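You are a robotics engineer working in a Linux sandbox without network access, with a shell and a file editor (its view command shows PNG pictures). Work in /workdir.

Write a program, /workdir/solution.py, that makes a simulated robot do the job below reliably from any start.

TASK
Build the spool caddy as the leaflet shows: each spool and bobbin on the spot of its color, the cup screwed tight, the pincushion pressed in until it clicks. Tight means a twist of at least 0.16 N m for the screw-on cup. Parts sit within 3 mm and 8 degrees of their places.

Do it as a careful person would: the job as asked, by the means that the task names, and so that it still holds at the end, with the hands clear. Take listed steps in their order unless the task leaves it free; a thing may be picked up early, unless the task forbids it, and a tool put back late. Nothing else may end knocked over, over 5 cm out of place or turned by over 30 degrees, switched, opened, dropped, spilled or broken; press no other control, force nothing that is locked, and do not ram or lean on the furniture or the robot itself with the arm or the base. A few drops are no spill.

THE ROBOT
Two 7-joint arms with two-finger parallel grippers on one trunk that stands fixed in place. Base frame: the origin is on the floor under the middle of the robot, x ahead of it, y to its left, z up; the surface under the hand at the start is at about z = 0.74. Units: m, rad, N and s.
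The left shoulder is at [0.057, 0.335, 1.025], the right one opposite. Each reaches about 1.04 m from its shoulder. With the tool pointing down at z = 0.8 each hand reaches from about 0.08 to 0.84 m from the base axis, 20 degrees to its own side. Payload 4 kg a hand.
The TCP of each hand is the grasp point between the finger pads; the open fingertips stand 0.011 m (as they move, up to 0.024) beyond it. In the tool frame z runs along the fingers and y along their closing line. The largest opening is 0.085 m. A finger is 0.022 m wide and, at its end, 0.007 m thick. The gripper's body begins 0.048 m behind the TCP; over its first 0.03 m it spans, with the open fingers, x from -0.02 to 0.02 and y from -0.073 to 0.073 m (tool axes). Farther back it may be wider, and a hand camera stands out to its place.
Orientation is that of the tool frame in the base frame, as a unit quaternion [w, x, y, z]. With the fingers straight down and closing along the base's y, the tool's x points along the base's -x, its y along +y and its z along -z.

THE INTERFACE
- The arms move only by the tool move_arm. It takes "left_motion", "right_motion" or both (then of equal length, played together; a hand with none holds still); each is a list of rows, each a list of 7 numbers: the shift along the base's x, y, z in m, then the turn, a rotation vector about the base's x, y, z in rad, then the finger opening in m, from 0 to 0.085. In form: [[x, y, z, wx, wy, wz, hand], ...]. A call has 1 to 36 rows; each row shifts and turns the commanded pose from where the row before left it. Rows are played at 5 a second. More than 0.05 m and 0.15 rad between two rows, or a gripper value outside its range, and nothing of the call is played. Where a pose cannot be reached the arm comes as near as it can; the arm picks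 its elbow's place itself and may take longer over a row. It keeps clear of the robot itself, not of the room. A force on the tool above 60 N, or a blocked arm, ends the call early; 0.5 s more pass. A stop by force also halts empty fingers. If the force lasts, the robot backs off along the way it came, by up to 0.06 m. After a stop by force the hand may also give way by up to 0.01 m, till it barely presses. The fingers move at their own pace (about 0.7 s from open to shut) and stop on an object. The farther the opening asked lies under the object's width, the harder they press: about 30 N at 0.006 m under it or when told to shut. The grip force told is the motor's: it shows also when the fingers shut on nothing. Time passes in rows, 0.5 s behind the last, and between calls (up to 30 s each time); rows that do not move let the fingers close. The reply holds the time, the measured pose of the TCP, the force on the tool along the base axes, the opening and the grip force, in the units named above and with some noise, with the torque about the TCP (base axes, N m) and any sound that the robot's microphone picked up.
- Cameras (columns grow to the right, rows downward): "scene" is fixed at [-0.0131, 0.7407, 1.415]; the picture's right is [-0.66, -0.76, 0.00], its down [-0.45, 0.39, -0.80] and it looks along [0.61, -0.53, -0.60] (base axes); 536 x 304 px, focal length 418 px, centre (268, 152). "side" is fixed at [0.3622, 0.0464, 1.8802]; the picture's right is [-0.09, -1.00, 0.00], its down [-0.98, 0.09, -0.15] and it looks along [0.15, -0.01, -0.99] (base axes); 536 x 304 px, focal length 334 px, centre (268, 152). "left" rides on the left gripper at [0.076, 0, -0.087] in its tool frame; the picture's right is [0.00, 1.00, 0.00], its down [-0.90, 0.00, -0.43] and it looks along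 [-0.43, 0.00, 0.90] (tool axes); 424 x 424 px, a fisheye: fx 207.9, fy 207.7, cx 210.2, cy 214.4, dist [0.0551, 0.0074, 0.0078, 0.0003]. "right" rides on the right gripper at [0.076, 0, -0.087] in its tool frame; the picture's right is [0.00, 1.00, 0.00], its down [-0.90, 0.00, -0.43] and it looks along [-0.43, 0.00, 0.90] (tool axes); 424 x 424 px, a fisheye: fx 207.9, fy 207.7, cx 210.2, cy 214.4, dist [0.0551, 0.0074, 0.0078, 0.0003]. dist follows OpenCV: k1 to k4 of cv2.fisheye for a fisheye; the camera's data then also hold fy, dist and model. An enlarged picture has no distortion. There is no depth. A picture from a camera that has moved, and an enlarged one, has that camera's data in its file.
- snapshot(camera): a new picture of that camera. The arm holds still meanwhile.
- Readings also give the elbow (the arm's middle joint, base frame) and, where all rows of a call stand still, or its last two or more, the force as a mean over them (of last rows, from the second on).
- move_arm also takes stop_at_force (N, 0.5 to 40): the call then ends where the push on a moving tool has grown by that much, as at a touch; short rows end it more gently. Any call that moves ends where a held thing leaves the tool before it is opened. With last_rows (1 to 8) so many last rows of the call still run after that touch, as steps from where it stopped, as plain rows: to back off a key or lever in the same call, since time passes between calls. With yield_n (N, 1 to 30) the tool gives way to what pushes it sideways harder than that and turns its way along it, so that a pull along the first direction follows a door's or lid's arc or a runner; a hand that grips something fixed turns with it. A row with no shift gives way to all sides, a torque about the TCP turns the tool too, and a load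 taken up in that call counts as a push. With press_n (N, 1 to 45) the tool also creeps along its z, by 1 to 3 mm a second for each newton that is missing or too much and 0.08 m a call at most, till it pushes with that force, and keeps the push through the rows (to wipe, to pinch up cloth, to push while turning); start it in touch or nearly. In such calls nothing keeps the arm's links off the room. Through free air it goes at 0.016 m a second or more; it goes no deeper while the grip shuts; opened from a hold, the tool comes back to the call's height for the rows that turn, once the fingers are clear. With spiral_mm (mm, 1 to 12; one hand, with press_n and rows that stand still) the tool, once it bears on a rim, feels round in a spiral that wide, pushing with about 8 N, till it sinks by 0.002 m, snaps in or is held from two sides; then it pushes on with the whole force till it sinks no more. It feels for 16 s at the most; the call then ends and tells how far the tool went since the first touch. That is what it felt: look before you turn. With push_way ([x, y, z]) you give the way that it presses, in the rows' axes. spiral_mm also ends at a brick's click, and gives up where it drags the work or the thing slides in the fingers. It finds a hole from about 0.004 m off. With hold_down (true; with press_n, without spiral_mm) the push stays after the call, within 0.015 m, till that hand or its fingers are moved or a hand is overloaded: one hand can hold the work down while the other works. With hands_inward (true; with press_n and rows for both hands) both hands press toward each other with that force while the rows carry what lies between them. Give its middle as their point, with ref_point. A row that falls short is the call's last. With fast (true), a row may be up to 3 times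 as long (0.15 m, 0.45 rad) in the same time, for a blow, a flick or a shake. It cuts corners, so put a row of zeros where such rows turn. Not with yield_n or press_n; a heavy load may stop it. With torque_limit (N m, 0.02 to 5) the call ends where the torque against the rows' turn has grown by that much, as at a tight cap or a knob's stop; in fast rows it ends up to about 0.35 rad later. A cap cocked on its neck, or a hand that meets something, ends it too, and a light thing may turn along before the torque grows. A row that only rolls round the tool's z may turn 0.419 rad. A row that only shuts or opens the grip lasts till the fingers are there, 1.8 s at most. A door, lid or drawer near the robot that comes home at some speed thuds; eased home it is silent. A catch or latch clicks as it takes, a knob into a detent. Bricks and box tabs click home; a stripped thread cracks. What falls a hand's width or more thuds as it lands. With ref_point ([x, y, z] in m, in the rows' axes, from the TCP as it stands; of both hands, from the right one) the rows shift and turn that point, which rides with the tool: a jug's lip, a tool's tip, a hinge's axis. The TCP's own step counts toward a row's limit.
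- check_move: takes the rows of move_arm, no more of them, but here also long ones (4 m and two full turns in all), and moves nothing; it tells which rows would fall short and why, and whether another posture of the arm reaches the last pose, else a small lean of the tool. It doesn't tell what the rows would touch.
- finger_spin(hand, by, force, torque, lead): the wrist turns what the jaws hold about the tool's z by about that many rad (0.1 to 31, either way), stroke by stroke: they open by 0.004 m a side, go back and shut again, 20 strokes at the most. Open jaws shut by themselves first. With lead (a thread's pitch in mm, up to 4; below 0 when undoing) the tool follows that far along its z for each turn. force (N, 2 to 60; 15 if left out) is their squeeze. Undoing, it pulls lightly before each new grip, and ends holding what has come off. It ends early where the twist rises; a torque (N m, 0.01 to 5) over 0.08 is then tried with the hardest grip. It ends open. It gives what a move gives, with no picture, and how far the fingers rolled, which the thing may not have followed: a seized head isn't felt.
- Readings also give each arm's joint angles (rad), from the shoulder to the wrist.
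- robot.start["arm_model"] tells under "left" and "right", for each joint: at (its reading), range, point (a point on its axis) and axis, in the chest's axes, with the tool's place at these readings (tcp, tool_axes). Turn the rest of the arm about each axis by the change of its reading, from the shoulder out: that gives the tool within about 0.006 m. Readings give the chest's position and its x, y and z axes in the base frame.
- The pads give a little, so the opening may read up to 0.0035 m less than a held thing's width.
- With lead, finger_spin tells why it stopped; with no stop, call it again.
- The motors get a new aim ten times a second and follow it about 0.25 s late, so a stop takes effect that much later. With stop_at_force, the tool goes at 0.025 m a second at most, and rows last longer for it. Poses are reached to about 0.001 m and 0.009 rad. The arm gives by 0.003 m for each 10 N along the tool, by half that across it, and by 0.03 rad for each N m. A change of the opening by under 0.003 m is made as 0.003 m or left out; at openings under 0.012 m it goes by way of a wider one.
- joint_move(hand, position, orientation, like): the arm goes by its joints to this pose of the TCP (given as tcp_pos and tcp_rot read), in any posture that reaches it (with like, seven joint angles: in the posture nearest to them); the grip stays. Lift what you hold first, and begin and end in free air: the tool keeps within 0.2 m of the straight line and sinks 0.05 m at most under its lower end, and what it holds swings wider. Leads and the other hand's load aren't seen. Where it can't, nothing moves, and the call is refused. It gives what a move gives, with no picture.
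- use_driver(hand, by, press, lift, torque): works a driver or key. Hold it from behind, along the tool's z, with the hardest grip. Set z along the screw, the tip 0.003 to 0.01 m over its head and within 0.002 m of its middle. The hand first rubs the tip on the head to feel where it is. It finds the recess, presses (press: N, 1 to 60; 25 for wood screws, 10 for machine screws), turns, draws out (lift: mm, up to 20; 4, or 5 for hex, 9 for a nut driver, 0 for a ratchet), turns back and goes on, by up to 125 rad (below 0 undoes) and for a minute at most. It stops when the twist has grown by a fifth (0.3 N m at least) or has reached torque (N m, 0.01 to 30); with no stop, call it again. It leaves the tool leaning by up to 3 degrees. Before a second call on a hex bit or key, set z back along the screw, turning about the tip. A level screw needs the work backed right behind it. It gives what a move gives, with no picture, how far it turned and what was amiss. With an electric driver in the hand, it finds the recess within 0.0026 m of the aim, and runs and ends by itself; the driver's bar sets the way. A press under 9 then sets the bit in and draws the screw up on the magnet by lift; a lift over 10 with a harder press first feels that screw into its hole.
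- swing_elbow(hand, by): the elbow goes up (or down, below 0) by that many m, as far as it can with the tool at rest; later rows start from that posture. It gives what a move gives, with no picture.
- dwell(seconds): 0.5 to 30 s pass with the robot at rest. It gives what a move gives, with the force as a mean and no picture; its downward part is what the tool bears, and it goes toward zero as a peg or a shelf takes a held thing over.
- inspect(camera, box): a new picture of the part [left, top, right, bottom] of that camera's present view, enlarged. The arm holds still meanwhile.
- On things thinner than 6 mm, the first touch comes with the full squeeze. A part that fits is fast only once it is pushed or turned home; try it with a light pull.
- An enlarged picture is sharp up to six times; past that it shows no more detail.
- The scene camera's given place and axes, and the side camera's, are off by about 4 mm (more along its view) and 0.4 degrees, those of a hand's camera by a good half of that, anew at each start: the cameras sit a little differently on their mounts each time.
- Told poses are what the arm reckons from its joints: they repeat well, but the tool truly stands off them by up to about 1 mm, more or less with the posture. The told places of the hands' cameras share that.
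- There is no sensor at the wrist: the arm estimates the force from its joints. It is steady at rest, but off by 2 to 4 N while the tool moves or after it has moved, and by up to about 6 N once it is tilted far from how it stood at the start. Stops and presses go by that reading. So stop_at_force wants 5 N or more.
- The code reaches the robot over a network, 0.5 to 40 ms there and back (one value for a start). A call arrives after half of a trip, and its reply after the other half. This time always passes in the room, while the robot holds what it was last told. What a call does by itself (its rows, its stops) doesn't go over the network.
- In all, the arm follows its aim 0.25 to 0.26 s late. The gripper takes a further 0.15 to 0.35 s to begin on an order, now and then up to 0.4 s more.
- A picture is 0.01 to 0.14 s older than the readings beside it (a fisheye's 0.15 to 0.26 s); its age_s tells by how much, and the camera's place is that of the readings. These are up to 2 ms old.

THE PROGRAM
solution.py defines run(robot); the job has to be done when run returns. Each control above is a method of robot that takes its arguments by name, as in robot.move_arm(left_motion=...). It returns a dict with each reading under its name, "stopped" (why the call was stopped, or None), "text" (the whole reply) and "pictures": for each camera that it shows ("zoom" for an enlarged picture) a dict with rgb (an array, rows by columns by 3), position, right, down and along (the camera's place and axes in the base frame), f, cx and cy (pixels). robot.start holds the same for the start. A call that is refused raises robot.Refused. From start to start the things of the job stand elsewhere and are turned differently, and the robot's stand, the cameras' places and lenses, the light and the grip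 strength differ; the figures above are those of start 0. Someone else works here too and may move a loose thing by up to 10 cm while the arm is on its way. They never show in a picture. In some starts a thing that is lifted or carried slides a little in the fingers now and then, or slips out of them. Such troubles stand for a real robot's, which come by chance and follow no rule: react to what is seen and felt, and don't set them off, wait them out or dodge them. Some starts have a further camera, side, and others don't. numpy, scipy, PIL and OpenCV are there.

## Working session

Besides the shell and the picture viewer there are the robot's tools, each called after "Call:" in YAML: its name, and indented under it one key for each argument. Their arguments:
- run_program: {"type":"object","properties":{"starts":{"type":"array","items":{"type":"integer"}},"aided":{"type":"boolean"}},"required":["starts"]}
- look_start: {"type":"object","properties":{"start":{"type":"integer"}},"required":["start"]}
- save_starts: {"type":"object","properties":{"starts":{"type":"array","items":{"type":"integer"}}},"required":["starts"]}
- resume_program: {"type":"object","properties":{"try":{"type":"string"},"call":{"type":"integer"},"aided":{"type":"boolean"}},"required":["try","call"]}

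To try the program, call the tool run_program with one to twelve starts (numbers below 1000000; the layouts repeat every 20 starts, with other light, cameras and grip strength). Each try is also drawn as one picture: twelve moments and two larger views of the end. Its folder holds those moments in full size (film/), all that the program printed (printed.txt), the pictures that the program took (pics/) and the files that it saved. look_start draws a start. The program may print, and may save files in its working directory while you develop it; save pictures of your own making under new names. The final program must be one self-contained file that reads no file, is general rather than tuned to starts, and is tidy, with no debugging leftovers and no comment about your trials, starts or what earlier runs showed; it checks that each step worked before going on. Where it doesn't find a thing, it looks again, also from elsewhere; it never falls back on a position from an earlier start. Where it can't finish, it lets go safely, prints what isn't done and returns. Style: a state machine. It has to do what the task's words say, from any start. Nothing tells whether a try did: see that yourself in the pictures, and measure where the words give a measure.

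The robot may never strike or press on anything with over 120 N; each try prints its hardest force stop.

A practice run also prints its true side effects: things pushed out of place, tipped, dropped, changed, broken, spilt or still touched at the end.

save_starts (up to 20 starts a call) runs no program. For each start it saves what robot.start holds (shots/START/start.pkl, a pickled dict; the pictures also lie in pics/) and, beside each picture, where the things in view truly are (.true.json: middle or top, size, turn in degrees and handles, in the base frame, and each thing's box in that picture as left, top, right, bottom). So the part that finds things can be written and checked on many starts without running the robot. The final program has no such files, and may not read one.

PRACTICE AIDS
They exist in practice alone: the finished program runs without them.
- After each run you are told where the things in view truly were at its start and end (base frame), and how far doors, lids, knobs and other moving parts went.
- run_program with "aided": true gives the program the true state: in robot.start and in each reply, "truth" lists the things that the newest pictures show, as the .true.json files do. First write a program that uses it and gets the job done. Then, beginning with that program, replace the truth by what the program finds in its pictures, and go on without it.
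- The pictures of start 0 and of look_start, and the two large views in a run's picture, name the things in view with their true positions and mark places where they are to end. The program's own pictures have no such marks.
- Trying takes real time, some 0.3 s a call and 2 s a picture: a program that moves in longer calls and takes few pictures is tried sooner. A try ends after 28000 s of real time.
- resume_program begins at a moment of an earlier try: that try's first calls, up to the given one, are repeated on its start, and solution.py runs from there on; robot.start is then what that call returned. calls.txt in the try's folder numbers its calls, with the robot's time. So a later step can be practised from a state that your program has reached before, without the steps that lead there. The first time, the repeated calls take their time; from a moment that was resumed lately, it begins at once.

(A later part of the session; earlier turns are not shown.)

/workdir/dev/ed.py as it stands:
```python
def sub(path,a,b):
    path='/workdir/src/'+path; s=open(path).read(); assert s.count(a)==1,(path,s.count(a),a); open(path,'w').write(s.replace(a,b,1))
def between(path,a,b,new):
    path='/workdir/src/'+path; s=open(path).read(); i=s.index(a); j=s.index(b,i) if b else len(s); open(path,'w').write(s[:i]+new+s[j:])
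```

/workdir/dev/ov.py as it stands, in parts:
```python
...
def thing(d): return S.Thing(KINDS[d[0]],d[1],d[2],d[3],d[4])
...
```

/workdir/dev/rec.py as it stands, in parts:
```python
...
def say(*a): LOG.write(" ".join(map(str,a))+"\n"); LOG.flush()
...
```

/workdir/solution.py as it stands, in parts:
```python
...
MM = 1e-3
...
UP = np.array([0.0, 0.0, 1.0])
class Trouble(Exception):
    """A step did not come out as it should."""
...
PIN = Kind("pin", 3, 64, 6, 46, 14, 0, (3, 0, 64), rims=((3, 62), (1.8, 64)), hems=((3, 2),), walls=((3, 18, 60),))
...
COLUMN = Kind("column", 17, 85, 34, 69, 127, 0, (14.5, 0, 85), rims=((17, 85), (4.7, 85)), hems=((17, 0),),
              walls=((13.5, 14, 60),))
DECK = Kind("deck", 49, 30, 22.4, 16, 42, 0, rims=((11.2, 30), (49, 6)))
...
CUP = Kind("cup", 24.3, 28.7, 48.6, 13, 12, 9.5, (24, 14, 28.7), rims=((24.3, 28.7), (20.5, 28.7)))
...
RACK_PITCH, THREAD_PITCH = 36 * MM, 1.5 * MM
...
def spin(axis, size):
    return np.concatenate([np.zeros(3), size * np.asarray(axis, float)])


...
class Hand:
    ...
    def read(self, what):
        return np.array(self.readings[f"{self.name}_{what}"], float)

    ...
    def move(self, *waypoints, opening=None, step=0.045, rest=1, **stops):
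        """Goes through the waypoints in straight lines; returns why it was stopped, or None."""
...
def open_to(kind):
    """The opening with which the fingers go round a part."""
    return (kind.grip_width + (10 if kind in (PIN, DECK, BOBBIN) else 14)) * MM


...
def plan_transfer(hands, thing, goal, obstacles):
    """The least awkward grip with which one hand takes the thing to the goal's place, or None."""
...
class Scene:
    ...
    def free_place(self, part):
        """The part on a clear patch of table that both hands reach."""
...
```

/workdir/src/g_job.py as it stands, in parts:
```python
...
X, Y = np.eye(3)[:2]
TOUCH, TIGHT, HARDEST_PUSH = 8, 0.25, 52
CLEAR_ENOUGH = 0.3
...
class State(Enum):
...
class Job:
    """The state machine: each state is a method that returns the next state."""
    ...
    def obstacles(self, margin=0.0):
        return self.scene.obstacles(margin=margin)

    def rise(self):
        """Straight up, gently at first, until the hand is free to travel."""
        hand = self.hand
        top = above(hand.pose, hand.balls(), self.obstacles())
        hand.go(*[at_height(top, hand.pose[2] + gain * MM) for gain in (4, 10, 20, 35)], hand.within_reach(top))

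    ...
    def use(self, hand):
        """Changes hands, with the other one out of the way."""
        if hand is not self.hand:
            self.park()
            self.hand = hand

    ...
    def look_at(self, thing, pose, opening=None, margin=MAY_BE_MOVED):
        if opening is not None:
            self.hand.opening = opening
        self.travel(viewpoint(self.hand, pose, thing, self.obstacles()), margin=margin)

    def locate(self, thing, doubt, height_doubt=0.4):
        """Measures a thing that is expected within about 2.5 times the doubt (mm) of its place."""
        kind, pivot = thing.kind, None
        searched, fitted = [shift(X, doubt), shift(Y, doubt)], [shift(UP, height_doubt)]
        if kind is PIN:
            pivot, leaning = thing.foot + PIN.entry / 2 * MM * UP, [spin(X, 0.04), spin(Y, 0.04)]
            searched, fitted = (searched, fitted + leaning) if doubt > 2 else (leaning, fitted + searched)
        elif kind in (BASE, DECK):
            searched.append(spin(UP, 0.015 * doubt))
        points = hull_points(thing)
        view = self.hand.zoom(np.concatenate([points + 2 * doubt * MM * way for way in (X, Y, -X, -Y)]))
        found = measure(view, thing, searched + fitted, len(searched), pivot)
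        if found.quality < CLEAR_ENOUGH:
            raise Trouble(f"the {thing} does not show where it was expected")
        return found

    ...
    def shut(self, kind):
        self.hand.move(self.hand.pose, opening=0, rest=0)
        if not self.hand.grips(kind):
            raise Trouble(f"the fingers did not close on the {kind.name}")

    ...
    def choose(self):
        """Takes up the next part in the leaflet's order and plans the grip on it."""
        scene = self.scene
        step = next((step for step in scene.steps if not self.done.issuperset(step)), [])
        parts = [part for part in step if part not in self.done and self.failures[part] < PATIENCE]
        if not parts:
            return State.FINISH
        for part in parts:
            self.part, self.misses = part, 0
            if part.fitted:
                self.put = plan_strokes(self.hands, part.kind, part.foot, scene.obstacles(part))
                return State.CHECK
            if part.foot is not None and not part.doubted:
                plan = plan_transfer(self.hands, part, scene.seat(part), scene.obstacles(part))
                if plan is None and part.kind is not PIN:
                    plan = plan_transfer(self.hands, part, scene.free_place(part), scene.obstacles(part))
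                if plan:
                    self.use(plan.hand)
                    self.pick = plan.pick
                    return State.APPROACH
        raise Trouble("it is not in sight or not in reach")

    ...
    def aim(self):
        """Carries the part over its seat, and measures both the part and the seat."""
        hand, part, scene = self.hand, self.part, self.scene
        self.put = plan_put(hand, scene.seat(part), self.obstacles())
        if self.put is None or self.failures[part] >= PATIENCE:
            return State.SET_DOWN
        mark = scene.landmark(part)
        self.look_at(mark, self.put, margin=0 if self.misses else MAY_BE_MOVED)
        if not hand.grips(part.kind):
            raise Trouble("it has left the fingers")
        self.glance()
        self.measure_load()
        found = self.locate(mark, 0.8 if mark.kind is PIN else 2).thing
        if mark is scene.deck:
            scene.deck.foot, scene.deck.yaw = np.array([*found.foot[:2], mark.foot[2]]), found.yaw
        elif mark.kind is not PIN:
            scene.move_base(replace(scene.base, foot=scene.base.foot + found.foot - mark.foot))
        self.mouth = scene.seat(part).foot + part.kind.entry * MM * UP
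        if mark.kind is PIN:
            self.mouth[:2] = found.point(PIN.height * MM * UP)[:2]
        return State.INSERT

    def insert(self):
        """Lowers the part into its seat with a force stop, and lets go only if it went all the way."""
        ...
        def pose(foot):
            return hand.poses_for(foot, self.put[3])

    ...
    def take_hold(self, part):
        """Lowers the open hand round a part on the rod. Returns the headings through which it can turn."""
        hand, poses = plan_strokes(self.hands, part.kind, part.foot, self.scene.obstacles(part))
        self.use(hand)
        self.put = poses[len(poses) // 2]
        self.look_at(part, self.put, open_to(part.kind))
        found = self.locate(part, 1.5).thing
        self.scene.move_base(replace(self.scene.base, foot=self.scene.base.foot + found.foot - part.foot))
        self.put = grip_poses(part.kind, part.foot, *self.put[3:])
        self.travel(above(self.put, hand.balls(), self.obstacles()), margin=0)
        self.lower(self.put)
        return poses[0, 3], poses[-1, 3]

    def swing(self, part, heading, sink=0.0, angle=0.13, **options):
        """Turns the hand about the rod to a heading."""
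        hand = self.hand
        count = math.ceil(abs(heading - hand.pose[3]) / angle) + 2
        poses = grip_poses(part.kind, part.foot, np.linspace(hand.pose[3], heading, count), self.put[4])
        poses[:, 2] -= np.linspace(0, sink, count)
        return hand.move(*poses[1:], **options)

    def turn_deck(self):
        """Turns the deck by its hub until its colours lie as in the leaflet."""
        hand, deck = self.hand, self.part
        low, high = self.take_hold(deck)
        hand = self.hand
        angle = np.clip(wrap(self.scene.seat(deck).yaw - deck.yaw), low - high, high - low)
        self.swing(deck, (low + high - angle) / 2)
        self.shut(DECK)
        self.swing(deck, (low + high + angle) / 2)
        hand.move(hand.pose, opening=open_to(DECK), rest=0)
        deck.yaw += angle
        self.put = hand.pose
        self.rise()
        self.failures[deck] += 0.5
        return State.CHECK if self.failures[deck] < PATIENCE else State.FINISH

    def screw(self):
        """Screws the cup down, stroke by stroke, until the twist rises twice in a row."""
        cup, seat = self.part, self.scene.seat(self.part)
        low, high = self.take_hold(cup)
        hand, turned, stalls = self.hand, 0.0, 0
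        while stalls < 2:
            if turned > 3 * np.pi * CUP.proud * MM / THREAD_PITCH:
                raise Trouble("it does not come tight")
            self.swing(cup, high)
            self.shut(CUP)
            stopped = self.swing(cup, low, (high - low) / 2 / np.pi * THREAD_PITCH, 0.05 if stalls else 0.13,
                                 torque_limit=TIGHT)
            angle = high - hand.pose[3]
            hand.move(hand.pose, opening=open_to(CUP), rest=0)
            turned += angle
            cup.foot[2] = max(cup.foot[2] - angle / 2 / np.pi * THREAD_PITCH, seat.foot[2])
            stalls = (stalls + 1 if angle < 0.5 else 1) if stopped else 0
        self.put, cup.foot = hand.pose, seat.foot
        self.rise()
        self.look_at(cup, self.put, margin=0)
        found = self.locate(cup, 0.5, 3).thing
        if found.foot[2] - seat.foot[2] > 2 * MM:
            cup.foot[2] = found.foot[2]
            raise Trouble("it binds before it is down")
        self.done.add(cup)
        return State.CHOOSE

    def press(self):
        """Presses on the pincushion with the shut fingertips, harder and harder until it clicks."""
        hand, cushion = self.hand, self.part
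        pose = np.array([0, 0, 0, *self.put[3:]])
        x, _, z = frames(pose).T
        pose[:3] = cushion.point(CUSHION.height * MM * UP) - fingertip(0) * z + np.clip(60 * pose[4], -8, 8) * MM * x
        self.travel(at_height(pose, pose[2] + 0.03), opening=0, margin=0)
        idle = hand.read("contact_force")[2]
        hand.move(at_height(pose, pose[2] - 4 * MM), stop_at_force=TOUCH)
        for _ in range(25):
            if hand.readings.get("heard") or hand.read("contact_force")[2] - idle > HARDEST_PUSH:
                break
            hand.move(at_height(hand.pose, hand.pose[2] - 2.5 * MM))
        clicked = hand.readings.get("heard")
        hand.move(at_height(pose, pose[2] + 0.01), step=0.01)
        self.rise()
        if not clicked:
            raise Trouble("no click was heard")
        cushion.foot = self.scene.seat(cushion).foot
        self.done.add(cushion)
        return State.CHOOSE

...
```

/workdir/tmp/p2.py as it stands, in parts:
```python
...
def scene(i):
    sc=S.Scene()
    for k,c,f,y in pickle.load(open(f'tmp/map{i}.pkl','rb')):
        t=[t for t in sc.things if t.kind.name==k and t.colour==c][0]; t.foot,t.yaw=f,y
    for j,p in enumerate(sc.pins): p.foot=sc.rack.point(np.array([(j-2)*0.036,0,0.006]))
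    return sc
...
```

```bash
cd /workdir && python3 - <<'E'
import sys; sys.path.insert(0,'dev')
from ed import *
between('g_job.py','            if part.fitted:\n                self.put = plan_strokes','        raise Trouble("it is not in sight','''            if part.foot is not None and not part.doubted:
                plan = plan_transfer(self.hands, part, scene.seat(part), scene.obstacles(part))
                if plan is None and part.kind is not PIN:
                    plan = plan_transfer(self.hands, part, scene.free_place(part), scene.obstacles(part))
                if plan:
                    self.use(plan.hand)
                    self.pick = self.put = plan.pick
                    return State.CHECK if part.fitted else State.APPROACH
''')
sub('g_job.py','TOUCH, TIGHT, HARDEST_PUSH = 8, 0.25, 52','TOUCH, HARDEST_PUSH = 8, 52\nTIGHT, TWIST_STOP = 0.2, 0.3')
sub('g_job.py','''            searched.append(spin(UP, 0.015 * doubt))
''','''            searched.append(spin(UP, 0.015 * doubt))
        elif height_doubt > 1:
            searched, fitted = searched + fitted, []
''')
sub('g_job.py','''        found = self.locate(part, 1.5).thing
        self.scene.move_base''','''        found = self.locate(part, 1, 3 if part.kind is CUP else 0.4).thing
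        part.foot[2] = max(found.foot[2], self.scene.seat(part).foot[2])
        self.scene.move_base''')
sub('g_job.py','''        count = math.ceil(abs(heading - hand.pose[3]) / angle) + 2
''','''        count = math.ceil(abs(heading - hand.pose[3]) / 0.135) + 2
''')
sub('g_job.py','sink=0.0, angle=0.13, **options','sink=0.0, **options')
sub('g_job.py','''        hand, deck = self.hand, self.part
        low, high = self.take_hold(deck)
''','''        deck = self.part
        low, high = self.take_hold(deck)
''')
sub('g_job.py','return poses[0, 3], poses[-1, 3]','return max(poses[0, 3], self.put[3] - 2.2), min(poses[-1, 3], self.put[3] + 2.2)')
between('g_job.py','    def screw(self):','    def press(self):','''    def screw(self):
        """Screws the cup down, stroke by stroke, until it bears the twist twice in a row."""
        cup, seat = self.part, self.scene.seat(self.part)
        low, high = self.take_hold(cup)
        hand, lead = self.hand, THREAD_PITCH / (2 * np.pi)
        turned, proofs = 0.0, 0
        while proofs < 2:
            if turned * lead > 2 * CUP.proud * MM:
                raise Trouble("it does not come tight")
            if hand.pose[3] < low + 0.6 or not turned:
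                self.swing(cup, high)
            self.shut(CUP)
            start = hand.pose[3]
            if proofs or self.swing(cup, low, (start - low) * lead, torque_limit=TWIST_STOP):
                self.swing(cup, hand.pose[3] - 0.08)
            twist = hand.read("wrist_torque")[2]
            hand.move(hand.pose, opening=open_to(CUP), rest=0)
            proofs = proofs + 1 if twist - hand.read("wrist_torque")[2] > TIGHT else 0
            turned += start - hand.pose[3]
            cup.foot[2] = max(cup.foot[2] - (start - hand.pose[3]) * lead, seat.foot[2])
        self.put = hand.pose
        self.rise()
        self.look_at(cup, self.put, margin=0)
        cup.foot[2] = self.locate(cup, 0.5, 3).thing.foot[2]
        if cup.foot[2] - seat.foot[2] > 2 * MM:
            raise Trouble("it binds before it is down")
        cup.foot = seat.foot
        self.done.add(cup)
        return State.CHOOSE

''')
sub('g_job.py','''        elif mark.kind is not PIN:
            scene.move_base''','''        elif mark.kind is not PIN:
            scene.move_base''')
E
cat > dev/skip.py <<'E'
_choose=Job.choose
def choose(self):
    sc=self.scene
    for p in sc.parts:
        if p.foot is None and p not in self.done:
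            say('SKIP',p,p.colour); self.done.add(p)
            if p.kind is PIN: self.done.add(sc.spools[sc.pins.index(p)])
            if p.kind in (COLUMN,DECK,CUP): return State.FINISH
    return _choose(self)
Job.choose=choose
E
cat src/*.py dev/rec.py dev/skip.py dev/tail.py > solution.py; python3 -m py_compile solution.py; sed -n 1,60p tmp/mock.py | cut -c1-200
```

```text
import sys,time,pickle; sys.path.insert(0,'dev'); sys.path.insert(0,'tmp')
from data import *
S=module(); np.set_printoptions(precision=3,suppress=True,linewidth=200)
from scipy.spatial.transform import Rotation as Rot
class Mock:
    class Refused(Exception): pass
    def __init__(s,i):
        s.start=load(survey_dir(i))[0][2]; s.r={k:v for k,v in s.start.items() if k!='pictures'}; s.calls=0; s.t=0; s.pics=0; s.spun=0; s.worst=9; s.ease=9
    def move_arm(s,**k):
        n='left' if 'left_motion' in k else 'right'; rows=np.array(k[n+'_motion']); s.calls+=1; s.t+=len(rows)*0.2+0.5; job=s.job
        assert len(rows)<=36 and np.linalg.norm(rows[:,:3],axis=1).max()<=0.05 and np.linalg.norm(rows[:,3:6],axis=1).max()<=0.15
        p=np.array(s.r[n+'_tcp_pos']); q=s.r[n+'_tcp_rot']; R=Rot.from_quat([*q[1:],q[0]]); stop=None; h=job.hand; assert h.name==n
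        hd=h.pose[3]
        for r in rows:
            p=p+r[:3]; R=Rot.from_rotvec(r[3:6])*R; A=R.as_matrix(); hd+=S.wrap(np.arctan2(A[0,1],-A[1,1])-hd); pose=np.array([*p,hd,np.arctan2(A[2,0],-A[2,2])])
            c=S.clearance(pose,S.hand_balls(max(r[6],s.r[n+'_opening']) if not h.load else s.r[n+'_opening']),job.scene.obstacles(job.part))
            if c<0.001: print('  clash',job.part,round(c,4),pose)
            e=h.ease(pose)
            if e<-0.1: print('  ease',job.part,round(e,2),pose)
            if 'torque_limit' in k:
                s.spun+=abs(r[5])
                if s.spun>40: stop='torque'; break
        q=R.as_quat(); s.r[n+'_tcp_pos']=p.tolist(); s.r[n+'_tcp_rot']=[q[3],*q[:3]]
        el,w=h.elbow_and_wrist(pose); s.r[n+'_elbow']=(el+h.shoulder).tolist(); f=w-el
        s.r[n+'_joint angles']=[0]*6+[(np.arctan2(f[1],f[0])-hd)*h.side]
        op=rows[-1,6]; s.r[n+'_opening']=op or job.part.kind.grip_width/1000; s.r[n+'_grip_force']=0 if op else 30
        return dict(s.r,stopped=stop,heard='snap' if 'stop_at_force' not in k else None)
    def swing_elbow(s,**k): return dict(s.r,stopped=None)
    def snapshot(s,camera):
        s.pics+=1; v=s.job.hand.expected_view(); return dict(pictures={camera:v.picture})
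    def inspect(s,camera,box):
        assert min(box)>=0 and max(box)<=424; return dict(pictures={'zoom':s.snapshot(camera)['pictures'][camera]})
for i in map(int,sys.argv[1:]):
    M={(k,c):(f,y) for k,c,f,y in pickle.load(open(f'tmp/map{i}.pkl','rb'))}
    def find_all(things,pictures):
        for t in things: t.foot,t.yaw=M[t.kind.name,t.colour]; t.foot=t.foot.copy()
        return []
    S.find_all=find_all; S.is_gone=lambda *a:False; S.table_tint=lambda v:np.zeros(2)
    def measure(view,thing,*a):
        u=view.project(S.hull_points(thing))
        if u.min()<5 or u.max()>419: print('  out of picture',thing,u.min(0),u.max(0))
        return S.Measurement(S.replace(thing),1,view,0,0,0)
    S.measure=measure; S.camera_mount=lambda ms:(np.zeros(6),ms[0].thing)
    m=Mock(i); m.job=S.Job(m); t0=time.time(); m.job.run(); print(i,m.calls,'calls',m.pics,'pics',round(m.t),'s; cpu',round(time.time()-t0),flush=True)
```

Call:
run_program:
  starts: [0,1,3,4,5,6,7,8,9,10,11,12]
  aided: true

```text
start 0: the program ran to its end; ended at 1397 s after 885 calls; force stops 0; side effects: none; picture: runs/016_start0/film.png
truly, at the start (base frame, m): caddy base middle [0.653, 0.1, 0.815], turned -90.0 degrees; spool pin middle [0.605, 0.382, 0.778], turned -90.0 degrees; quilting spool middle [0.669, 0.328, 0.762], turned 28.0 degrees; plastic bobbin middle [0.719, -0.047, 0.746], turned 178.0 degrees; spool pin middle [0.605, 0.346, 0.778], turned -90.0 degrees; quilting spool middle [0.68, 0.231, 0.762], turned 114.0 degrees; plastic bobbin middle [0.461, -0.193, 0.746], turned -154.0 degrees; spool pin middle [0.605, 0.31, 0.778], turned -90.0 degrees; quilting spool middle [0.46, 0.314, 0.762], turned -101.0 degrees; plastic bobbin middle [0.776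, -0.05, 0.746], turned -43.0 degrees; spool pin middle [0.605, 0.274, 0.778], turned -90.0 degrees; quilting spool middle [0.771, 0.243, 0.762], turned -37.0 degrees; plastic bobbin middle [0.646, -0.3, 0.746], turned 106.0 degrees; spool pin middle [0.605, 0.238, 0.778], turned -90.0 degrees; quilting spool middle [0.557, 0.448, 0.762], turned -149.0 degrees; plastic bobbin middle [0.808, -0.177, 0.746], turned 178.0 degrees
truly, at the end (base frame, m): caddy base middle [0.653, 0.1, 0.815], turned -90.0 degrees; spool pin middle [0.455, 0.409, 0.743], turned -93.0 degrees; quilting spool middle [0.669, 0.328, 0.762], turned 28.0 degrees; plastic bobbin middle [0.626, 0.08, 0.859], turned 149.0 degrees; spool pin middle [0.709, 0.141, 0.78], turned -1.0 degrees; quilting spool middle [0.632, 0.033, 0.784], turned 115.0 degrees; plastic bobbin middle [0.664, 0.067, 0.859], turned -118.0 degrees; spool pin middle [0.709, 0.06, 0.78], turned -180.0 degrees; quilting spool middle [0.709, 0.06, 0.784], turned 12.0 degrees; plastic bobbin middle [0.689, 0.1, 0.859], turned -27.0 degrees; spool pin middle [0.632, 0.034, 0.78], turned -73.0 degrees; quilting spool middle [0.708, 0.141, 0.784], turned -127.0 degrees; plastic bobbin middle [0.664, 0.133, 0.859], turned 98.0 degrees; spool pin middle [0.544, 0.136, 0.743], turned -6.0 degrees; quilting spool middle [0.557, 0.448, 0.762], turned -149.0 degrees; plastic bobbin middle [0.625, 0.121, 0.859], turned -162.0 degrees
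insert (pin): it does not go into its seat
insert (pin): it does not go into its seat
insert (pin): it does not go into its seat
aim (pin): the left arm was stopped: stopped in row 13 (left hand): the held thing left the tool; the commanded pose is now the measured one
insert (pin): it does not go into its seat
survey (pin): the left arm was stopped: stopped in row 4 (left hand): the held thing left the tool; the commanded pose is now the measured one
aim (red bobbin): the right arm was stopped: stopped in row 9 (right hand): the held thing left the tool; the commanded pose is now the measured one
insert (pincushion): it does not go into its seat
insert (pincushion): it does not go into its seat
insert (pincushion): it does not go into its seat
insert (pincushion): it does not go into its seat
insert (pincushion): it does not go into its seat
insert (pincushion): it does not go into its seat
Not done: pincushion

start 1: the program ran to its end; ended at 1188 s after 630 calls; force stops 0; side effects: none; picture: runs/016_start1/film.png
truly, at the start (base frame, m): caddy base middle [0.671, 0.14, 0.815], turned -91.0 degrees; spool pin middle [0.683, 0.44, 0.778], turned -70.0 degrees; quilting spool middle [0.823, 0.476, 0.762], turned 156.0 degrees; plastic bobbin middle [0.624, -0.229, 0.746], turned 157.0 degrees; spool pin middle [0.695, 0.406, 0.778], turned -70.0 degrees; quilting spool middle [0.542, 0.534, 0.762], turned -37.0 degrees; plastic bobbin middle [0.517, 0.041, 0.746], turned -4.0 degrees; spool pin middle [0.708, 0.372, 0.778], turned -70.0 degrees; quilting spool middle [0.892, 0.433, 0.762], turned 105.0 degrees; plastic bobbin middle [0.528, -0.255, 0.746], turned -178.0 degrees; spool pin middle [0.72, 0.339, 0.778], turned -70.0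 degrees; quilting spool middle [0.544, 0.418, 0.762], turned -107.0 degrees; plastic bobbin middle [0.678, -0.17, 0.746], turned 123.0 degrees; spool pin middle [0.733, 0.305, 0.778], turned -70.0 degrees; quilting spool middle [0.6, 0.268, 0.762], turned 73.0 degrees; plastic bobbin middle [0.486, -0.105, 0.746], turned -173.0 degrees
truly, at the end (base frame, m): caddy base middle [0.423, 0.452, 0.815], turned -45.0 degrees; quilting spool middle [0.374, 0.404, 0.784], turned -136.0 degrees; plastic bobbin middle [0.422, 0.418, 0.859], turned 161.0 degrees; quilting spool middle [0.453, 0.391, 0.784], turned 0.0 degrees; plastic bobbin middle [0.455, 0.442, 0.859], turned 137.0 degrees; quilting spool middle [0.49, 0.463, 0.784], turned -150.0 degrees; plastic bobbin middle [0.443, 0.481, 0.859], turned -56.0 degrees; quilting spool middle [0.434, 0.52, 0.784], turned 25.0 degrees; plastic bobbin middle [0.401, 0.481, 0.859], turned 150.0 degrees; spool pin middle [0.374, 0.403, 0.78], turned 0.0 degrees; quilting spool middle [0.36, 0.484, 0.784], turned 117.0 degrees; plastic bobbin middle [0.389, 0.441, 0.859], turned -78.0 degrees; turned column middle [0.422, 0.452, 0.804], turned -116.0 degrees; bobbin deck middle [0.422, 0.453, 0.862], turned -36.0 degrees; screw-on cup middle [0.423, 0.452, 0.892], turned 66.0 degrees; caddy pincushion middle [0.379, -0.001, 0.759], turned -114.0 degrees
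insert (pincushion): it does not go into its seat
aim (pincushion): the base is no longer where it was
aim (pincushion): the base is no longer where it was
aim (pincushion): the base is no longer where it was
aim (pincushion): the base is no longer where it was
insert (pincushion): it does not go into its seat
Not done: pincushion

start 3: the program ran to its end; ended at 687 s after 501 calls; force stops 0; side effects: none; picture: runs/016_start3/film.png
truly, at the start (base frame, m): caddy base middle [0.619, 0.026, 0.815], turned -100.0 degrees; spool pin middle [0.562, 0.36, 0.778], turned -83.0 degrees; quilting spool middle [0.556, 0.417, 0.762], turned -41.0 degrees; plastic bobbin middle [0.36, -0.036, 0.746], turned 89.0 degrees; spool pin middle [0.566, 0.324, 0.778], turned -83.0 degrees; quilting spool middle [0.676, 0.358, 0.762], turned 172.0 degrees; plastic bobbin middle [0.586, -0.108, 0.746], turned -102.0 degrees; spool pin middle [0.57, 0.288, 0.778], turned -83.0 degrees; quilting spool middle [0.393, 0.061, 0.762], turned -117.0 degrees; plastic bobbin middle [0.668, -0.397, 0.746], turned 135.0 degrees; spool pin middle [0.574, 0.253, 0.778], turned -83.0 degrees; quilting spool middle [0.741, 0.349, 0.762], turned -138.0 degrees; plastic bobbin middle [0.737, -0.327, 0.746], turned -46.0 degrees; spool pin middle [0.578, 0.217, 0.778], turned -83.0 degrees; quilting spool middle [0.389, 0.303, 0.762], turned -95.0 degrees; plastic bobbin middle [0.474, -0.216, 0.746], turned -142.0 degrees
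truly, at the end (base frame, m): caddy base middle [0.619, 0.026, 0.815], turned -100.0 degrees; spool pin middle [0.486, -0.06, 0.743], turned -90.0 degrees; quilting spool middle [0.556, 0.417, 0.762], turned -41.0 degrees; plastic bobbin middle [0.36, -0.036, 0.746], turned 89.0 degrees; spool pin middle [0.681, 0.056, 0.78], turned -4.0 degrees; quilting spool middle [0.676, 0.358, 0.762], turned 172.0 degrees; plastic bobbin middle [0.586, -0.108, 0.746], turned -102.0 degrees; spool pin middle [0.667, -0.024, 0.78], turned 4.0 degrees; quilting spool middle [0.393, 0.061, 0.762], turned -117.0 degrees; plastic bobbin middle [0.668, -0.397, 0.746], turned 135.0 degrees; spool pin middle [0.586, -0.035, 0.78], turned -83.0 degrees; quilting spool middle [0.741, 0.349, 0.762], turned -138.0 degrees; plastic bobbin middle [0.737, -0.327, 0.746], turned -46.0 degrees; spool pin middle [0.551, 0.038, 0.78], turned -127.0 degrees; quilting spool middle [0.389, 0.303, 0.762], turned -95.0 degrees; plastic bobbin middle [0.474, -0.216, 0.746], turned -142.0 degrees
insert (pin): it does not go into its seat
insert (pin): it does not go into its seat
aim (pin): the yellow bobbin is no longer where it was
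insert (pin): it does not go into its seat
insert (pin): it does not go into its seat
insert (pin): it does not go into its seat
aim (pin): the pin does not show between the fingers
insert (pin): it does not go into its seat
insert (pin): it does not go into its seat
Not done: pin, red spool, yellow spool, green spool, blue spool, purple spool, column, deck, red bobbin, yellow bobbin, green bobbin, blue bobbin, purple bobbin, cup, pincushion

start 4: the program ran to its end; ended at 1350 s after 751 calls; force stops 0; side effects: none; picture: runs/016_start4/film.png
truly, at the start (base frame, m): caddy base middle [0.683, 0.141, 0.815], turned 92.0 degrees; spool pin middle [0.54, 0.362, 0.778], turned -112.0 degrees; quilting spool middle [0.639, 0.353, 0.762], turned 41.0 degrees; plastic bobbin middle [0.662, -0.231, 0.746], turned 175.0 degrees; spool pin middle [0.527, 0.328, 0.778], turned -112.0 degrees; quilting spool middle [0.696, 0.456, 0.762], turned -2.0 degrees; plastic bobbin middle [0.757, -0.056, 0.746], turned 57.0 degrees; spool pin middle [0.513, 0.295, 0.778], turned -112.0 degrees; quilting spool middle [0.51, 0.522, 0.762], turned 111.0 degrees; plastic bobbin middle [0.5, 0.104, 0.746], turned -54.0 degrees; spool pin middle [0.499, 0.262, 0.778], turned -112.0 degrees; quilting spool middle [0.724, 0.523, 0.762], turned 93.0 degrees; plastic bobbin middle [0.581, -0.227, 0.746], turned -135.0 degrees; spool pin middle [0.485, 0.229, 0.778], turned -112.0 degrees; quilting spool middle [0.734, 0.32, 0.762], turned -28.0 degrees; plastic bobbin middle [0.438, 0.064, 0.746], turned 4.0 degrees
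truly, at the end (base frame, m): caddy base middle [0.684, 0.141, 0.815], turned 92.0 degrees; quilting spool middle [0.753, 0.144, 0.784], turned 100.0 degrees; plastic bobbin middle [0.712, 0.161, 0.859], turned 118.0 degrees; quilting spool middle [0.703, 0.207, 0.784], turned 4.0 degrees; plastic bobbin middle [0.674, 0.174, 0.859], turned 22.0 degrees; quilting spool middle [0.626, 0.179, 0.784], turned 110.0 degrees; plastic bobbin middle [0.65, 0.141, 0.859], turned -13.0 degrees; quilting spool middle [0.63, 0.097, 0.784], turned 144.0 degrees; plastic bobbin middle [0.673, 0.108, 0.859], turned -165.0 degrees; quilting spool middle [0.708, 0.076, 0.784], turned -32.0 degrees; plastic bobbin middle [0.713, 0.12, 0.859], turned -97.0 degrees; turned column middle [0.684, 0.141, 0.804], turned 43.0 degrees; bobbin deck middle [0.684, 0.141, 0.862], turned 90.0 degrees; screw-on cup middle [0.684, 0.141, 0.892], turned -37.0 degrees; caddy pincushion middle [0.784, 0.354, 0.759], turned -52.0 degrees; pin block middle [0.513, 0.295, 0.751], turned -113.0 degrees
aim (pin): the pin does not show between the fingers
aim (pin): the pin does not show between the fingers
aim (pin): the pin does not show between the fingers
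aim (pin): the pin does not show between the fingers
insert (pincushion): it does not go into its seat
insert (pincushion): it does not go into its seat
survey (pincushion): the left arm was stopped: stopped in row 11 (left hand): the held thing left the tool; the commanded pose is now the measured one
approach (pincushion): the pincushion does not show where it was expected
approach (pincushion): the pincushion does not show where it was expected
approach (pincushion): the pincushion does not show where it was expected
Not done: pincushion

start 5: the program ran to its end; ended at 415 s after 256 calls; force stops 0; side effects: none; picture: runs/016_start5/film.png
truly, at the start (base frame, m): caddy base middle [0.627, -0.02, 0.815], turned -92.0 degrees; spool pin middle [0.555, 0.332, 0.778], turned -90.0 degrees; quilting spool middle [0.65, 0.199, 0.762], turned 114.0 degrees; plastic bobbin middle [0.739, -0.252, 0.746], turned 27.0 degrees; spool pin middle [0.555, 0.296, 0.778], turned -90.0 degrees; quilting spool middle [0.635, 0.365, 0.762], turned -176.0 degrees; plastic bobbin middle [0.556, 0.123, 0.746], turned 161.0 degrees; spool pin middle [0.555, 0.26, 0.778], turned -90.0 degrees; quilting spool middle [0.494, 0.218, 0.762], turned -52.0 degrees; plastic bobbin middle [0.655, -0.326, 0.746], turned -128.0 degrees; spool pin middle [0.555, 0.224, 0.778], turned -90.0 degrees; quilting spool middle [0.725, 0.276, 0.762], turned -166.0 degrees; plastic bobbin middle [0.451, -0.174, 0.746], turned -47.0 degrees; spool pin middle [0.555, 0.188, 0.778], turned -90.0 degrees; quilting spool middle [0.416, 0.035, 0.762], turned -137.0 degrees; plastic bobbin middle [0.587, -0.46, 0.746], turned 68.0 degrees
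truly, at the end (base frame, m): caddy base middle [0.627, -0.02, 0.815], turned -92.0 degrees; spool pin middle [0.608, 0.046, 0.78], turned -91.0 degrees; quilting spool middle [0.65, 0.199, 0.762], turned 114.0 degrees; plastic bobbin middle [0.739, -0.252, 0.746], turned 27.0 degrees; spool pin middle [0.382, 0.164, 0.743], turned 176.0 degrees; quilting spool middle [0.635, 0.365, 0.762], turned -176.0 degrees; plastic bobbin middle [0.556, 0.123, 0.746], turned 161.0 degrees; spool pin middle [0.682, -0.062, 0.78], turned -178.0 degrees; quilting spool middle [0.494, 0.218, 0.762], turned -52.0 degrees; plastic bobbin middle [0.655, -0.326, 0.746], turned -128.0 degrees; spool pin middle [0.603, -0.085, 0.78], turned -36.0 degrees; quilting spool middle [0.725, 0.276, 0.762], turned -166.0 degrees; plastic bobbin middle [0.451, -0.174, 0.746], turned -47.0 degrees; spool pin middle [0.558, -0.017, 0.78], turned -82.0 degrees; quilting spool middle [0.416, 0.035, 0.762], turned -137.0 degrees; plastic bobbin middle [0.587, -0.46, 0.746], turned 68.0 degrees
aim (pin): the pin does not show between the fingers
insert (pin): it does not go into its seat
aim (pin): the pin does not show between the fingers
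aim (pin): the pin does not show between the fingers
aim (pin): the pin does not show between the fingers
aim (pin): the pin does not show between the fingers
Not done: pin, red spool, yellow spool, green spool, blue spool, purple spool, column, deck, red bobbin, yellow bobbin, green bobbin, blue bobbin, purple bobbin, cup, pincushion

start 6: the program ran to its end; ended at 929 s after 531 calls; force stops 0; side effects: none; picture: runs/016_start6/film.png
truly, at the start (base frame, m): caddy base middle [0.609, -0.098, 0.815], turned -91.0 degrees; spool pin middle [0.571, 0.269, 0.778], turned -112.0 degrees; quilting spool middle [0.702, 0.345, 0.762], turned 46.0 degrees; plastic bobbin middle [0.494, -0.325, 0.746], turned 76.0 degrees; spool pin middle [0.558, 0.236, 0.778], turned -112.0 degrees; quilting spool middle [0.708, 0.15, 0.762], turned 172.0 degrees; plastic bobbin middle [0.426, -0.061, 0.746], turned 120.0 degrees; spool pin middle [0.545, 0.202, 0.778], turned -112.0 degrees; quilting spool middle [0.777, 0.182, 0.762], turned -2.0 degrees; plastic bobbin middle [0.774, -0.513, 0.746], turned -9.0 degrees; spool pin middle [0.531, 0.169, 0.778], turned -112.0 degrees; quilting spool middle [0.526, 0.056, 0.762], turned -118.0 degrees; plastic bobbin middle [0.502, -0.226, 0.746], turned -97.0 degrees; spool pin middle [0.518, 0.135, 0.778], turned -112.0 degrees; quilting spool middle [0.662, 0.071, 0.762], turned -45.0 degrees; plastic bobbin middle [0.592, -0.52, 0.746], turned 44.0 degrees
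truly, at the end (base frame, m): caddy base middle [0.61, -0.097, 0.815], turned -91.0 degrees; spool pin middle [0.589, -0.031, 0.78], turned 2.0 degrees; quilting spool middle [0.541, -0.095, 0.784], turned 37.0 degrees; plastic bobbin middle [0.582, -0.118, 0.859], turned 107.0 degrees; spool pin middle [0.666, -0.058, 0.78], turned 159.0 degrees; quilting spool middle [0.586, -0.161, 0.784], turned 179.0 degrees; plastic bobbin middle [0.621, -0.131, 0.859], turned 93.0 degrees; quilting spool middle [0.664, -0.139, 0.784], turned -19.0 degrees; plastic bobbin middle [0.645, -0.098, 0.859], turned 14.0 degrees; quilting spool middle [0.666, -0.058, 0.784], turned -129.0 degrees; plastic bobbin middle [0.621, -0.063, 0.859], turned -80.0 degrees; spool pin middle [0.541, -0.096, 0.78], turned -175.0 degrees; quilting spool middle [0.589, -0.03, 0.784], turned -48.0 degrees; plastic bobbin middle [0.582, -0.077, 0.859], turned 43.0 degrees; turned column middle [0.61, -0.098, 0.804], turned -90.0 degrees; bobbin deck middle [0.61, -0.097, 0.862], turned 125.0 degrees
insert (pincushion): it does not go into its seat
The caddy is built.

start 7: the program ran to its end; ended at 994 s after 560 calls; force stops 0; side effects: none; picture: runs/016_start7/film.png
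truly, at the start (base frame, m): caddy base middle [0.713, 0.08, 0.815], turned -95.0 degrees; quilting spool middle [0.73, 0.493, 0.762], turned -33.0 degrees; plastic bobbin middle [0.596, -0.381, 0.746], turned 141.0 degrees; quilting spool middle [0.665, 0.498, 0.762], turned 152.0 degrees; plastic bobbin middle [0.909, -0.284, 0.746], turned -37.0 degrees; spool pin middle [0.71, 0.362, 0.778], turned -126.0 degrees; quilting spool middle [0.577, 0.0, 0.762], turned 124.0 degrees; plastic bobbin middle [0.598, -0.249, 0.746], turned -11.0 degrees; spool pin middle [0.689, 0.333, 0.778], turned -126.0 degrees; quilting spool middle [0.869, 0.437, 0.762], turned 147.0 degrees; plastic bobbin middle [0.473, -0.028, 0.746], turned 86.0 degrees; spool pin middle [0.668, 0.304, 0.778], turned -126.0 degrees; quilting spool middle [0.513, 0.459, 0.762], turned -19.0 degrees; plastic bobbin middle [0.54, -0.299, 0.746], turned -111.0 degrees; turned column middle [0.509, -0.185, 0.783], turned 9.0 degrees; bobbin deck middle [0.752, -0.109, 0.755], turned 11.0 degrees
truly, at the end (base frame, m): caddy base middle [0.713, 0.08, 0.815], turned -95.0 degrees; spool pin middle [0.698, 0.148, 0.78], turned -143.0 degrees; quilting spool middle [0.644, 0.087, 0.784], turned -22.0 degrees; plastic bobbin middle [0.685, 0.062, 0.859], turned 86.0 degrees; quilting spool middle [0.687, 0.016, 0.784], turned -156.0 degrees; plastic bobbin middle [0.723, 0.047, 0.859], turned 4.0 degrees; spool pin middle [0.766, 0.036, 0.78], turned 162.0 degrees; quilting spool middle [0.766, 0.036, 0.784], turned 65.0 degrees; plastic bobbin middle [0.748, 0.078, 0.859], turned 33.0 degrees; quilting spool middle [0.773, 0.117, 0.784], turned 99.0 degrees; plastic bobbin middle [0.727, 0.113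, 0.859], turned 67.0 degrees; spool pin middle [0.645, 0.087, 0.78], turned -129.0 degrees; quilting spool middle [0.698, 0.148, 0.784], turned -30.0 degrees; plastic bobbin middle [0.687, 0.103, 0.859], turned 156.0 degrees; turned column middle [0.714, 0.08, 0.804], turned 13.0 degrees; bobbin deck middle [0.714, 0.08, 0.862], turned -94.0 degrees
grip (deck): the right arm was stopped: stopped in row 6 (right hand): the held thing left the tool; the commanded pose is now the measured one
aim (purple bobbin): the left arm was stopped: stopped in row 11 (left hand): the held thing left the tool; the commanded pose is now the measured one
grip (cup): the fingers did not close on the cup
The caddy is built.

start 8: the program ran to its end; ended at 1251 s after 794 calls; force stops 0; side effects: none; picture: runs/016_start8/film.png
truly, at the start (base frame, m): caddy base middle [0.597, 0.005, 0.815], turned -80.0 degrees; spool pin middle [0.665, 0.378, 0.778], turned -95.0 degrees; quilting spool middle [0.956, 0.377, 0.762], turned 128.0 degrees; plastic bobbin middle [0.646, -0.235, 0.746], turned 44.0 degrees; spool pin middle [0.662, 0.342, 0.778], turned -95.0 degrees; quilting spool middle [0.82, 0.32, 0.762], turned 165.0 degrees; plastic bobbin middle [0.536, -0.25, 0.746], turned -174.0 degrees; spool pin middle [0.659, 0.306, 0.778], turned -95.0 degrees; quilting spool middle [0.756, 0.101, 0.762], turned 32.0 degrees; plastic bobbin middle [0.769, -0.419, 0.746], turned 1.0 degrees; spool pin middle [0.656, 0.27, 0.778], turned -95.0 degrees; quilting spool middle [0.654, 0.177, 0.762], turned -120.0 degrees; plastic bobbin middle [0.62, -0.135, 0.746], turned -159.0 degrees; spool pin middle [0.653, 0.235, 0.778], turned -95.0 degrees;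 quilting spool middle [0.724, 0.364, 0.762], turned 95.0 degrees; plastic bobbin middle [0.604, -0.322, 0.746], turned -12.0 degrees
truly, at the end (base frame, m): caddy base middle [0.599, 0.005, 0.815], turned -80.0 degrees; spool pin middle [0.321, 0.385, 0.743], turned -95.0 degrees; quilting spool middle [0.531, -0.008, 0.784], turned 146.0 degrees; plastic bobbin middle [0.575, -0.02, 0.859], turned 42.0 degrees; quilting spool middle [0.59, -0.063, 0.784], turned -166.0 degrees; plastic bobbin middle [0.615, -0.026, 0.859], turned 163.0 degrees; quilting spool middle [0.661, -0.024, 0.784], turned 63.0 degrees; plastic bobbin middle [0.633, 0.011, 0.859], turned -5.0 degrees; quilting spool middle [0.647, 0.056, 0.784], turned -120.0 degrees; plastic bobbin middle [0.604, 0.039, 0.859], turned 172.0 degrees; spool pin middle [0.531, -0.007, 0.78], turned -54.0 degrees; quilting spool middle [0.724, 0.364, 0.762], turned 95.0 degrees; plastic bobbin middle [0.567, 0.02, 0.859], turned -20.0 degrees; turned column middle [0.599, 0.005, 0.804], turned -149.0 degrees; bobbin deck middle [0.599, 0.005, 0.862], turned -80.0 degrees; screw-on cup middle [0.599, 0.005, 0.892], turned -157.0 degrees
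insert (pin): it does not go into its seat
insert (pin): it does not go into its seat
insert (pin): it does not go into its seat
survey (pin): the left arm was stopped: stopped in row 15 (left hand): the held thing left the tool; the commanded pose is now the measured one
press (pincushion): no click was heard
press (pincushion): no click was heard
press (pincushion): no click was heard
press (pincushion): no click was heard
check (pincushion): it does not sit in its place
press (pincushion): no click was heard
Not done: pincushion

start 9: the program ran to its end; ended at 937 s after 524 calls; force stops 0; side effects: none; picture: runs/016_start9/film.png
truly, at the start (base frame, m): caddy base middle [0.644, -0.014, 0.815], turned -93.0 degrees; spool pin middle [0.635, 0.282, 0.778], turned -78.0 degrees; quilting spool middle [0.772, 0.223, 0.762], turned 50.0 degrees; plastic bobbin middle [0.629, -0.173, 0.746], turned -144.0 degrees; spool pin middle [0.642, 0.247, 0.778], turned -78.0 degrees; quilting spool middle [0.492, 0.164, 0.762], turned -139.0 degrees; plastic bobbin middle [0.77, -0.157, 0.746], turned -113.0 degrees; spool pin middle [0.65, 0.212, 0.778], turned -78.0 degrees; quilting spool middle [0.739, 0.462, 0.762], turned -150.0 degrees; plastic bobbin middle [0.737, -0.428, 0.746], turned -80.0 degrees; spool pin middle [0.657, 0.176, 0.778], turned -78.0 degrees; quilting spool middle [0.745, 0.306, 0.762], turned -45.0 degrees; plastic bobbin middle [0.688, -0.219, 0.746], turned 139.0 degrees; spool pin middle [0.665, 0.141, 0.778], turned -78.0 degrees; quilting spool middle [0.656, 0.43, 0.762], turned -163.0 degrees; plastic bobbin middle [0.509, 0.069, 0.746], turned 143.0 degrees
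truly, at the end (base frame, m): caddy base middle [0.644, -0.014, 0.815], turned -93.0 degrees; spool pin middle [0.627, 0.052, 0.78], turned -83.0 degrees; quilting spool middle [0.576, -0.011, 0.784], turned 96.0 degrees; plastic bobbin middle [0.615, -0.033, 0.859], turned -132.0 degrees; spool pin middle [0.702, 0.023, 0.78], turned 14.0 degrees; quilting spool middle [0.619, -0.078, 0.784], turned -140.0 degrees; plastic bobbin middle [0.653, -0.048, 0.859], turned -160.0 degrees; quilting spool middle [0.698, -0.059, 0.784], turned -111.0 degrees; plastic bobbin middle [0.679, -0.017, 0.859], turned -125.0 degrees; quilting spool middle [0.703, 0.022, 0.784], turned -57.0 degrees; plastic bobbin middle [0.657, 0.018, 0.859], turned 135.0 degrees; spool pin middle [0.575, -0.01, 0.78], turned -52.0 degrees; quilting spool middle [0.628, 0.052, 0.784], turned -164.0 degrees; plastic bobbin middle [0.617, 0.007, 0.859], turned 115.0 degrees; turned column middle [0.644, -0.014, 0.804], turned 9.0 degrees; bobbin deck middle [0.644, -0.015, 0.862], turned -94.0 degrees
grip (red spool): the fingers did not close on the spool
grip (deck): the left arm was stopped: stopped in row 6 (left hand): the held thing left the tool; the commanded pose is now the measured one
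The caddy is built.

start 10: the program ran to its end; ended at 1257 s after 768 calls; force stops 0; side effects: none; picture: runs/016_start10/film.png
truly, at the start (base frame, m): caddy base middle [0.725, 0.009, 0.815], turned -175.0 degrees; spool pin middle [0.584, 0.263, 0.778], turned -107.0 degrees; quilting spool middle [0.589, 0.364, 0.762], turned 152.0 degrees; plastic bobbin middle [0.479, -0.153, 0.746], turned -84.0 degrees; spool pin middle [0.574, 0.229, 0.778], turned -107.0 degrees; quilting spool middle [0.687, 0.369, 0.762], turned 106.0 degrees; plastic bobbin middle [0.678, -0.375, 0.746], turned -11.0 degrees; spool pin middle [0.563, 0.194, 0.778], turned -107.0 degrees; quilting spool middle [0.67, 0.297, 0.762], turned -110.0 degrees; plastic bobbin middle [0.921, -0.328, 0.746], turned -95.0 degrees; spool pin middle [0.553, 0.16, 0.778], turned -107.0 degrees; quilting spool middle [0.727, 0.203, 0.762], turned 1.0 degrees; plastic bobbin middle [0.507, -0.333, 0.746], turned 10.0 degrees; spool pin middle [0.543, 0.125, 0.778], turned -107.0 degrees; quilting spool middle [0.552, 0.047, 0.762], turned 114.0 degrees; plastic bobbin middle [0.777, -0.376, 0.746], turned -17.0 degrees
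truly, at the end (base frame, m): caddy base middle [0.726, 0.01, 0.815], turned 177.0 degrees; spool pin middle [0.793, 0.029, 0.78], turned -34.0 degrees; quilting spool middle [0.73, 0.08, 0.784], turned -178.0 degrees; plastic bobbin middle [0.708, 0.04, 0.859], turned -162.0 degrees; spool pin middle [0.765, -0.047, 0.78], turned -167.0 degrees; quilting spool middle [0.662, 0.034, 0.784], turned 119.0 degrees; plastic bobbin middle [0.693, 0.002, 0.859], turned -61.0 degrees; quilting spool middle [0.684, -0.044, 0.784], turned -44.0 degrees; plastic bobbin middle [0.725, -0.024, 0.859], turned -54.0 degrees; quilting spool middle [0.765, -0.047, 0.784], turned 26.0 degrees; plastic bobbin middle [0.759, -0.002, 0.859], turned 123.0 degrees; spool pin middle [0.73, 0.079, 0.78], turned -48.0 degrees; quilting spool middle [0.793, 0.029, 0.784], turned 38.0 degrees; plastic bobbin middle [0.748, 0.037, 0.859], turned -13.0 degrees; turned column middle [0.726, 0.011, 0.804], turned -51.0 degrees; bobbin deck middle [0.727, 0.01, 0.862], turned 177.0 degrees
insert (pincushion): it does not go into its seat
insert (pincushion): it does not go into its seat
insert (pincushion): it does not go into its seat
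insert (pincushion): it does not go into its seat
insert (pincushion): it does not go into its seat
insert (pincushion): it does not go into its seat
set_down (pincushion): the left arm was stopped: stopped in row 13 (left hand): the held thing left the tool; the commanded pose is now the measured one
Not done: pincushion

start 11: the program ran to its end; ended at 913 s after 504 calls; force stops 0; side effects: none; picture: runs/016_start11/film.png
truly, at the start (base frame, m): caddy base middle [0.642, 0.104, 0.815], turned -176.0 degrees; spool pin middle [0.66, 0.386, 0.778], turned -95.0 degrees; quilting spool middle [0.5, 0.011, 0.762], turned 2.0 degrees; plastic bobbin middle [0.774, -0.185, 0.746], turned 154.0 degrees; spool pin middle [0.657, 0.35, 0.778], turned -95.0 degrees; quilting spool middle [0.48, 0.133, 0.762], turned -33.0 degrees; plastic bobbin middle [0.466, -0.043, 0.746], turned 161.0 degrees; spool pin middle [0.654, 0.314, 0.778], turned -95.0 degrees; quilting spool middle [0.579, 0.492, 0.762], turned 65.0 degrees; plastic bobbin middle [0.527, -0.072, 0.746], turned 55.0 degrees; spool pin middle [0.651, 0.278, 0.778], turned -95.0 degrees; quilting spool middle [0.738, 0.379, 0.762], turned -108.0 degrees; plastic bobbin middle [0.472, -0.135, 0.746], turned -34.0 degrees; quilting spool middle [0.455, 0.469, 0.762], turned 106.0 degrees; plastic bobbin middle [0.568, -0.208, 0.746], turned 123.0 degrees; turned column middle [0.434, 0.061, 0.783], turned -45.0 degrees
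truly, at the end (base frame, m): caddy base middle [0.643, 0.104, 0.815], turned -176.0 degrees; spool pin middle [0.707, 0.129, 0.78], turned -49.0 degrees; quilting spool middle [0.638, 0.172, 0.784], turned 8.0 degrees; plastic bobbin middle [0.621, 0.131, 0.859], turned 55.0 degrees; quilting spool middle [0.576, 0.123, 0.784], turned -20.0 degrees; plastic bobbin middle [0.611, 0.091, 0.859], turned -130.0 degrees; spool pin middle [0.606, 0.046, 0.78], turned -89.0 degrees; quilting spool middle [0.605, 0.046, 0.784], turned 56.0 degrees; plastic bobbin middle [0.646, 0.07, 0.859], turned 56.0 degrees; quilting spool middle [0.687, 0.05, 0.784], turned -125.0 degrees; plastic bobbin middle [0.676, 0.097, 0.859], turned -73.0 degrees; spool pin middle [0.638, 0.173, 0.78], turned -82.0 degrees; quilting spool middle [0.708, 0.129, 0.784], turned -180.0 degrees; plastic bobbin middle [0.661, 0.134, 0.859], turned -133.0 degrees; turned column middle [0.643, 0.104, 0.804], turned -134.0 degrees; bobbin deck middle [0.643, 0.105, 0.862], turned -175.0 degrees
aim (pin): the pin does not show between the fingers
aim (pin): the pin does not show between the fingers
aim (red bobbin): the red bobbin does not show between the fingers
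The caddy is built.

start 12: the program ran to its end; ended at 1221 s after 754 calls; force stops 0; side effects: none; picture: runs/016_start12/film.png
truly, at the start (base frame, m): caddy base middle [0.684, -0.046, 0.815], turned 86.0 degrees; spool pin middle [0.602, 0.275, 0.778], turned -93.0 degrees; quilting spool middle [0.672, 0.25, 0.762], turned 97.0 degrees; plastic bobbin middle [0.529, 0.024, 0.746], turned 91.0 degrees; spool pin middle [0.6, 0.239, 0.778], turned -93.0 degrees; quilting spool middle [0.709, 0.34, 0.762], turned -57.0 degrees; plastic bobbin middle [0.803, -0.42, 0.746], turned 34.0 degrees; spool pin middle [0.598, 0.203, 0.778], turned -93.0 degrees; quilting spool middle [0.483, 0.074, 0.762], turned -93.0 degrees; plastic bobbin middle [0.55, -0.172, 0.746], turned -178.0 degrees; spool pin middle [0.596, 0.167, 0.778], turned -93.0 degrees; quilting spool middle [0.463, 0.152, 0.762], turned 115.0 degrees; plastic bobbin middle [0.395, -0.294, 0.746], turned -117.0 degrees; spool pin middle [0.593, 0.131, 0.778], turned -93.0 degrees; quilting spool middle [0.676, 0.162, 0.762], turned 44.0 degrees; plastic bobbin middle [0.653, -0.349, 0.746], turned 98.0 degrees
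truly, at the end (base frame, m): caddy base middle [0.688, -0.043, 0.815], turned 86.0 degrees; spool pin middle [0.704, -0.11, 0.78], turned -81.0 degrees; quilting spool middle [0.757, -0.047, 0.784], turned 158.0 degrees; plastic bobbin middle [0.718, -0.026, 0.859], turned 174.0 degrees; quilting spool middle [0.714, 0.022, 0.784], turned -27.0 degrees; plastic bobbin middle [0.681, -0.01, 0.859], turned 109.0 degrees; spool pin middle [0.635, 0.001, 0.78], turned -93.0 degrees; quilting spool middle [0.636, 0.001, 0.784], turned -93.0 degrees; plastic bobbin middle [0.654, -0.039, 0.859], turned -72.0 degrees; quilting spool middle [0.628, -0.079, 0.784], turned 128.0 degrees; plastic bobbin middle [0.674, -0.075, 0.859], turned 141.0 degrees; quilting spool middle [0.704, -0.11, 0.784], turned 80.0 degrees; plastic bobbin middle [0.714, -0.068, 0.859], turned -175.0 degrees; turned column middle [0.687, -0.043, 0.804], turned 3.0 degrees; bobbin deck middle [0.688, -0.044, 0.862], turned 83.0 degrees; screw-on cup middle [0.688, -0.043, 0.892], turned 154.0 degrees
press (pincushion): no click was heard
press (pincushion): no click was heard
press (pincushion): no click was heard
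press (pincushion): no click was heard
press (pincushion): no click was heard
press (pincushion): no click was heard
Not done: pincushion
```

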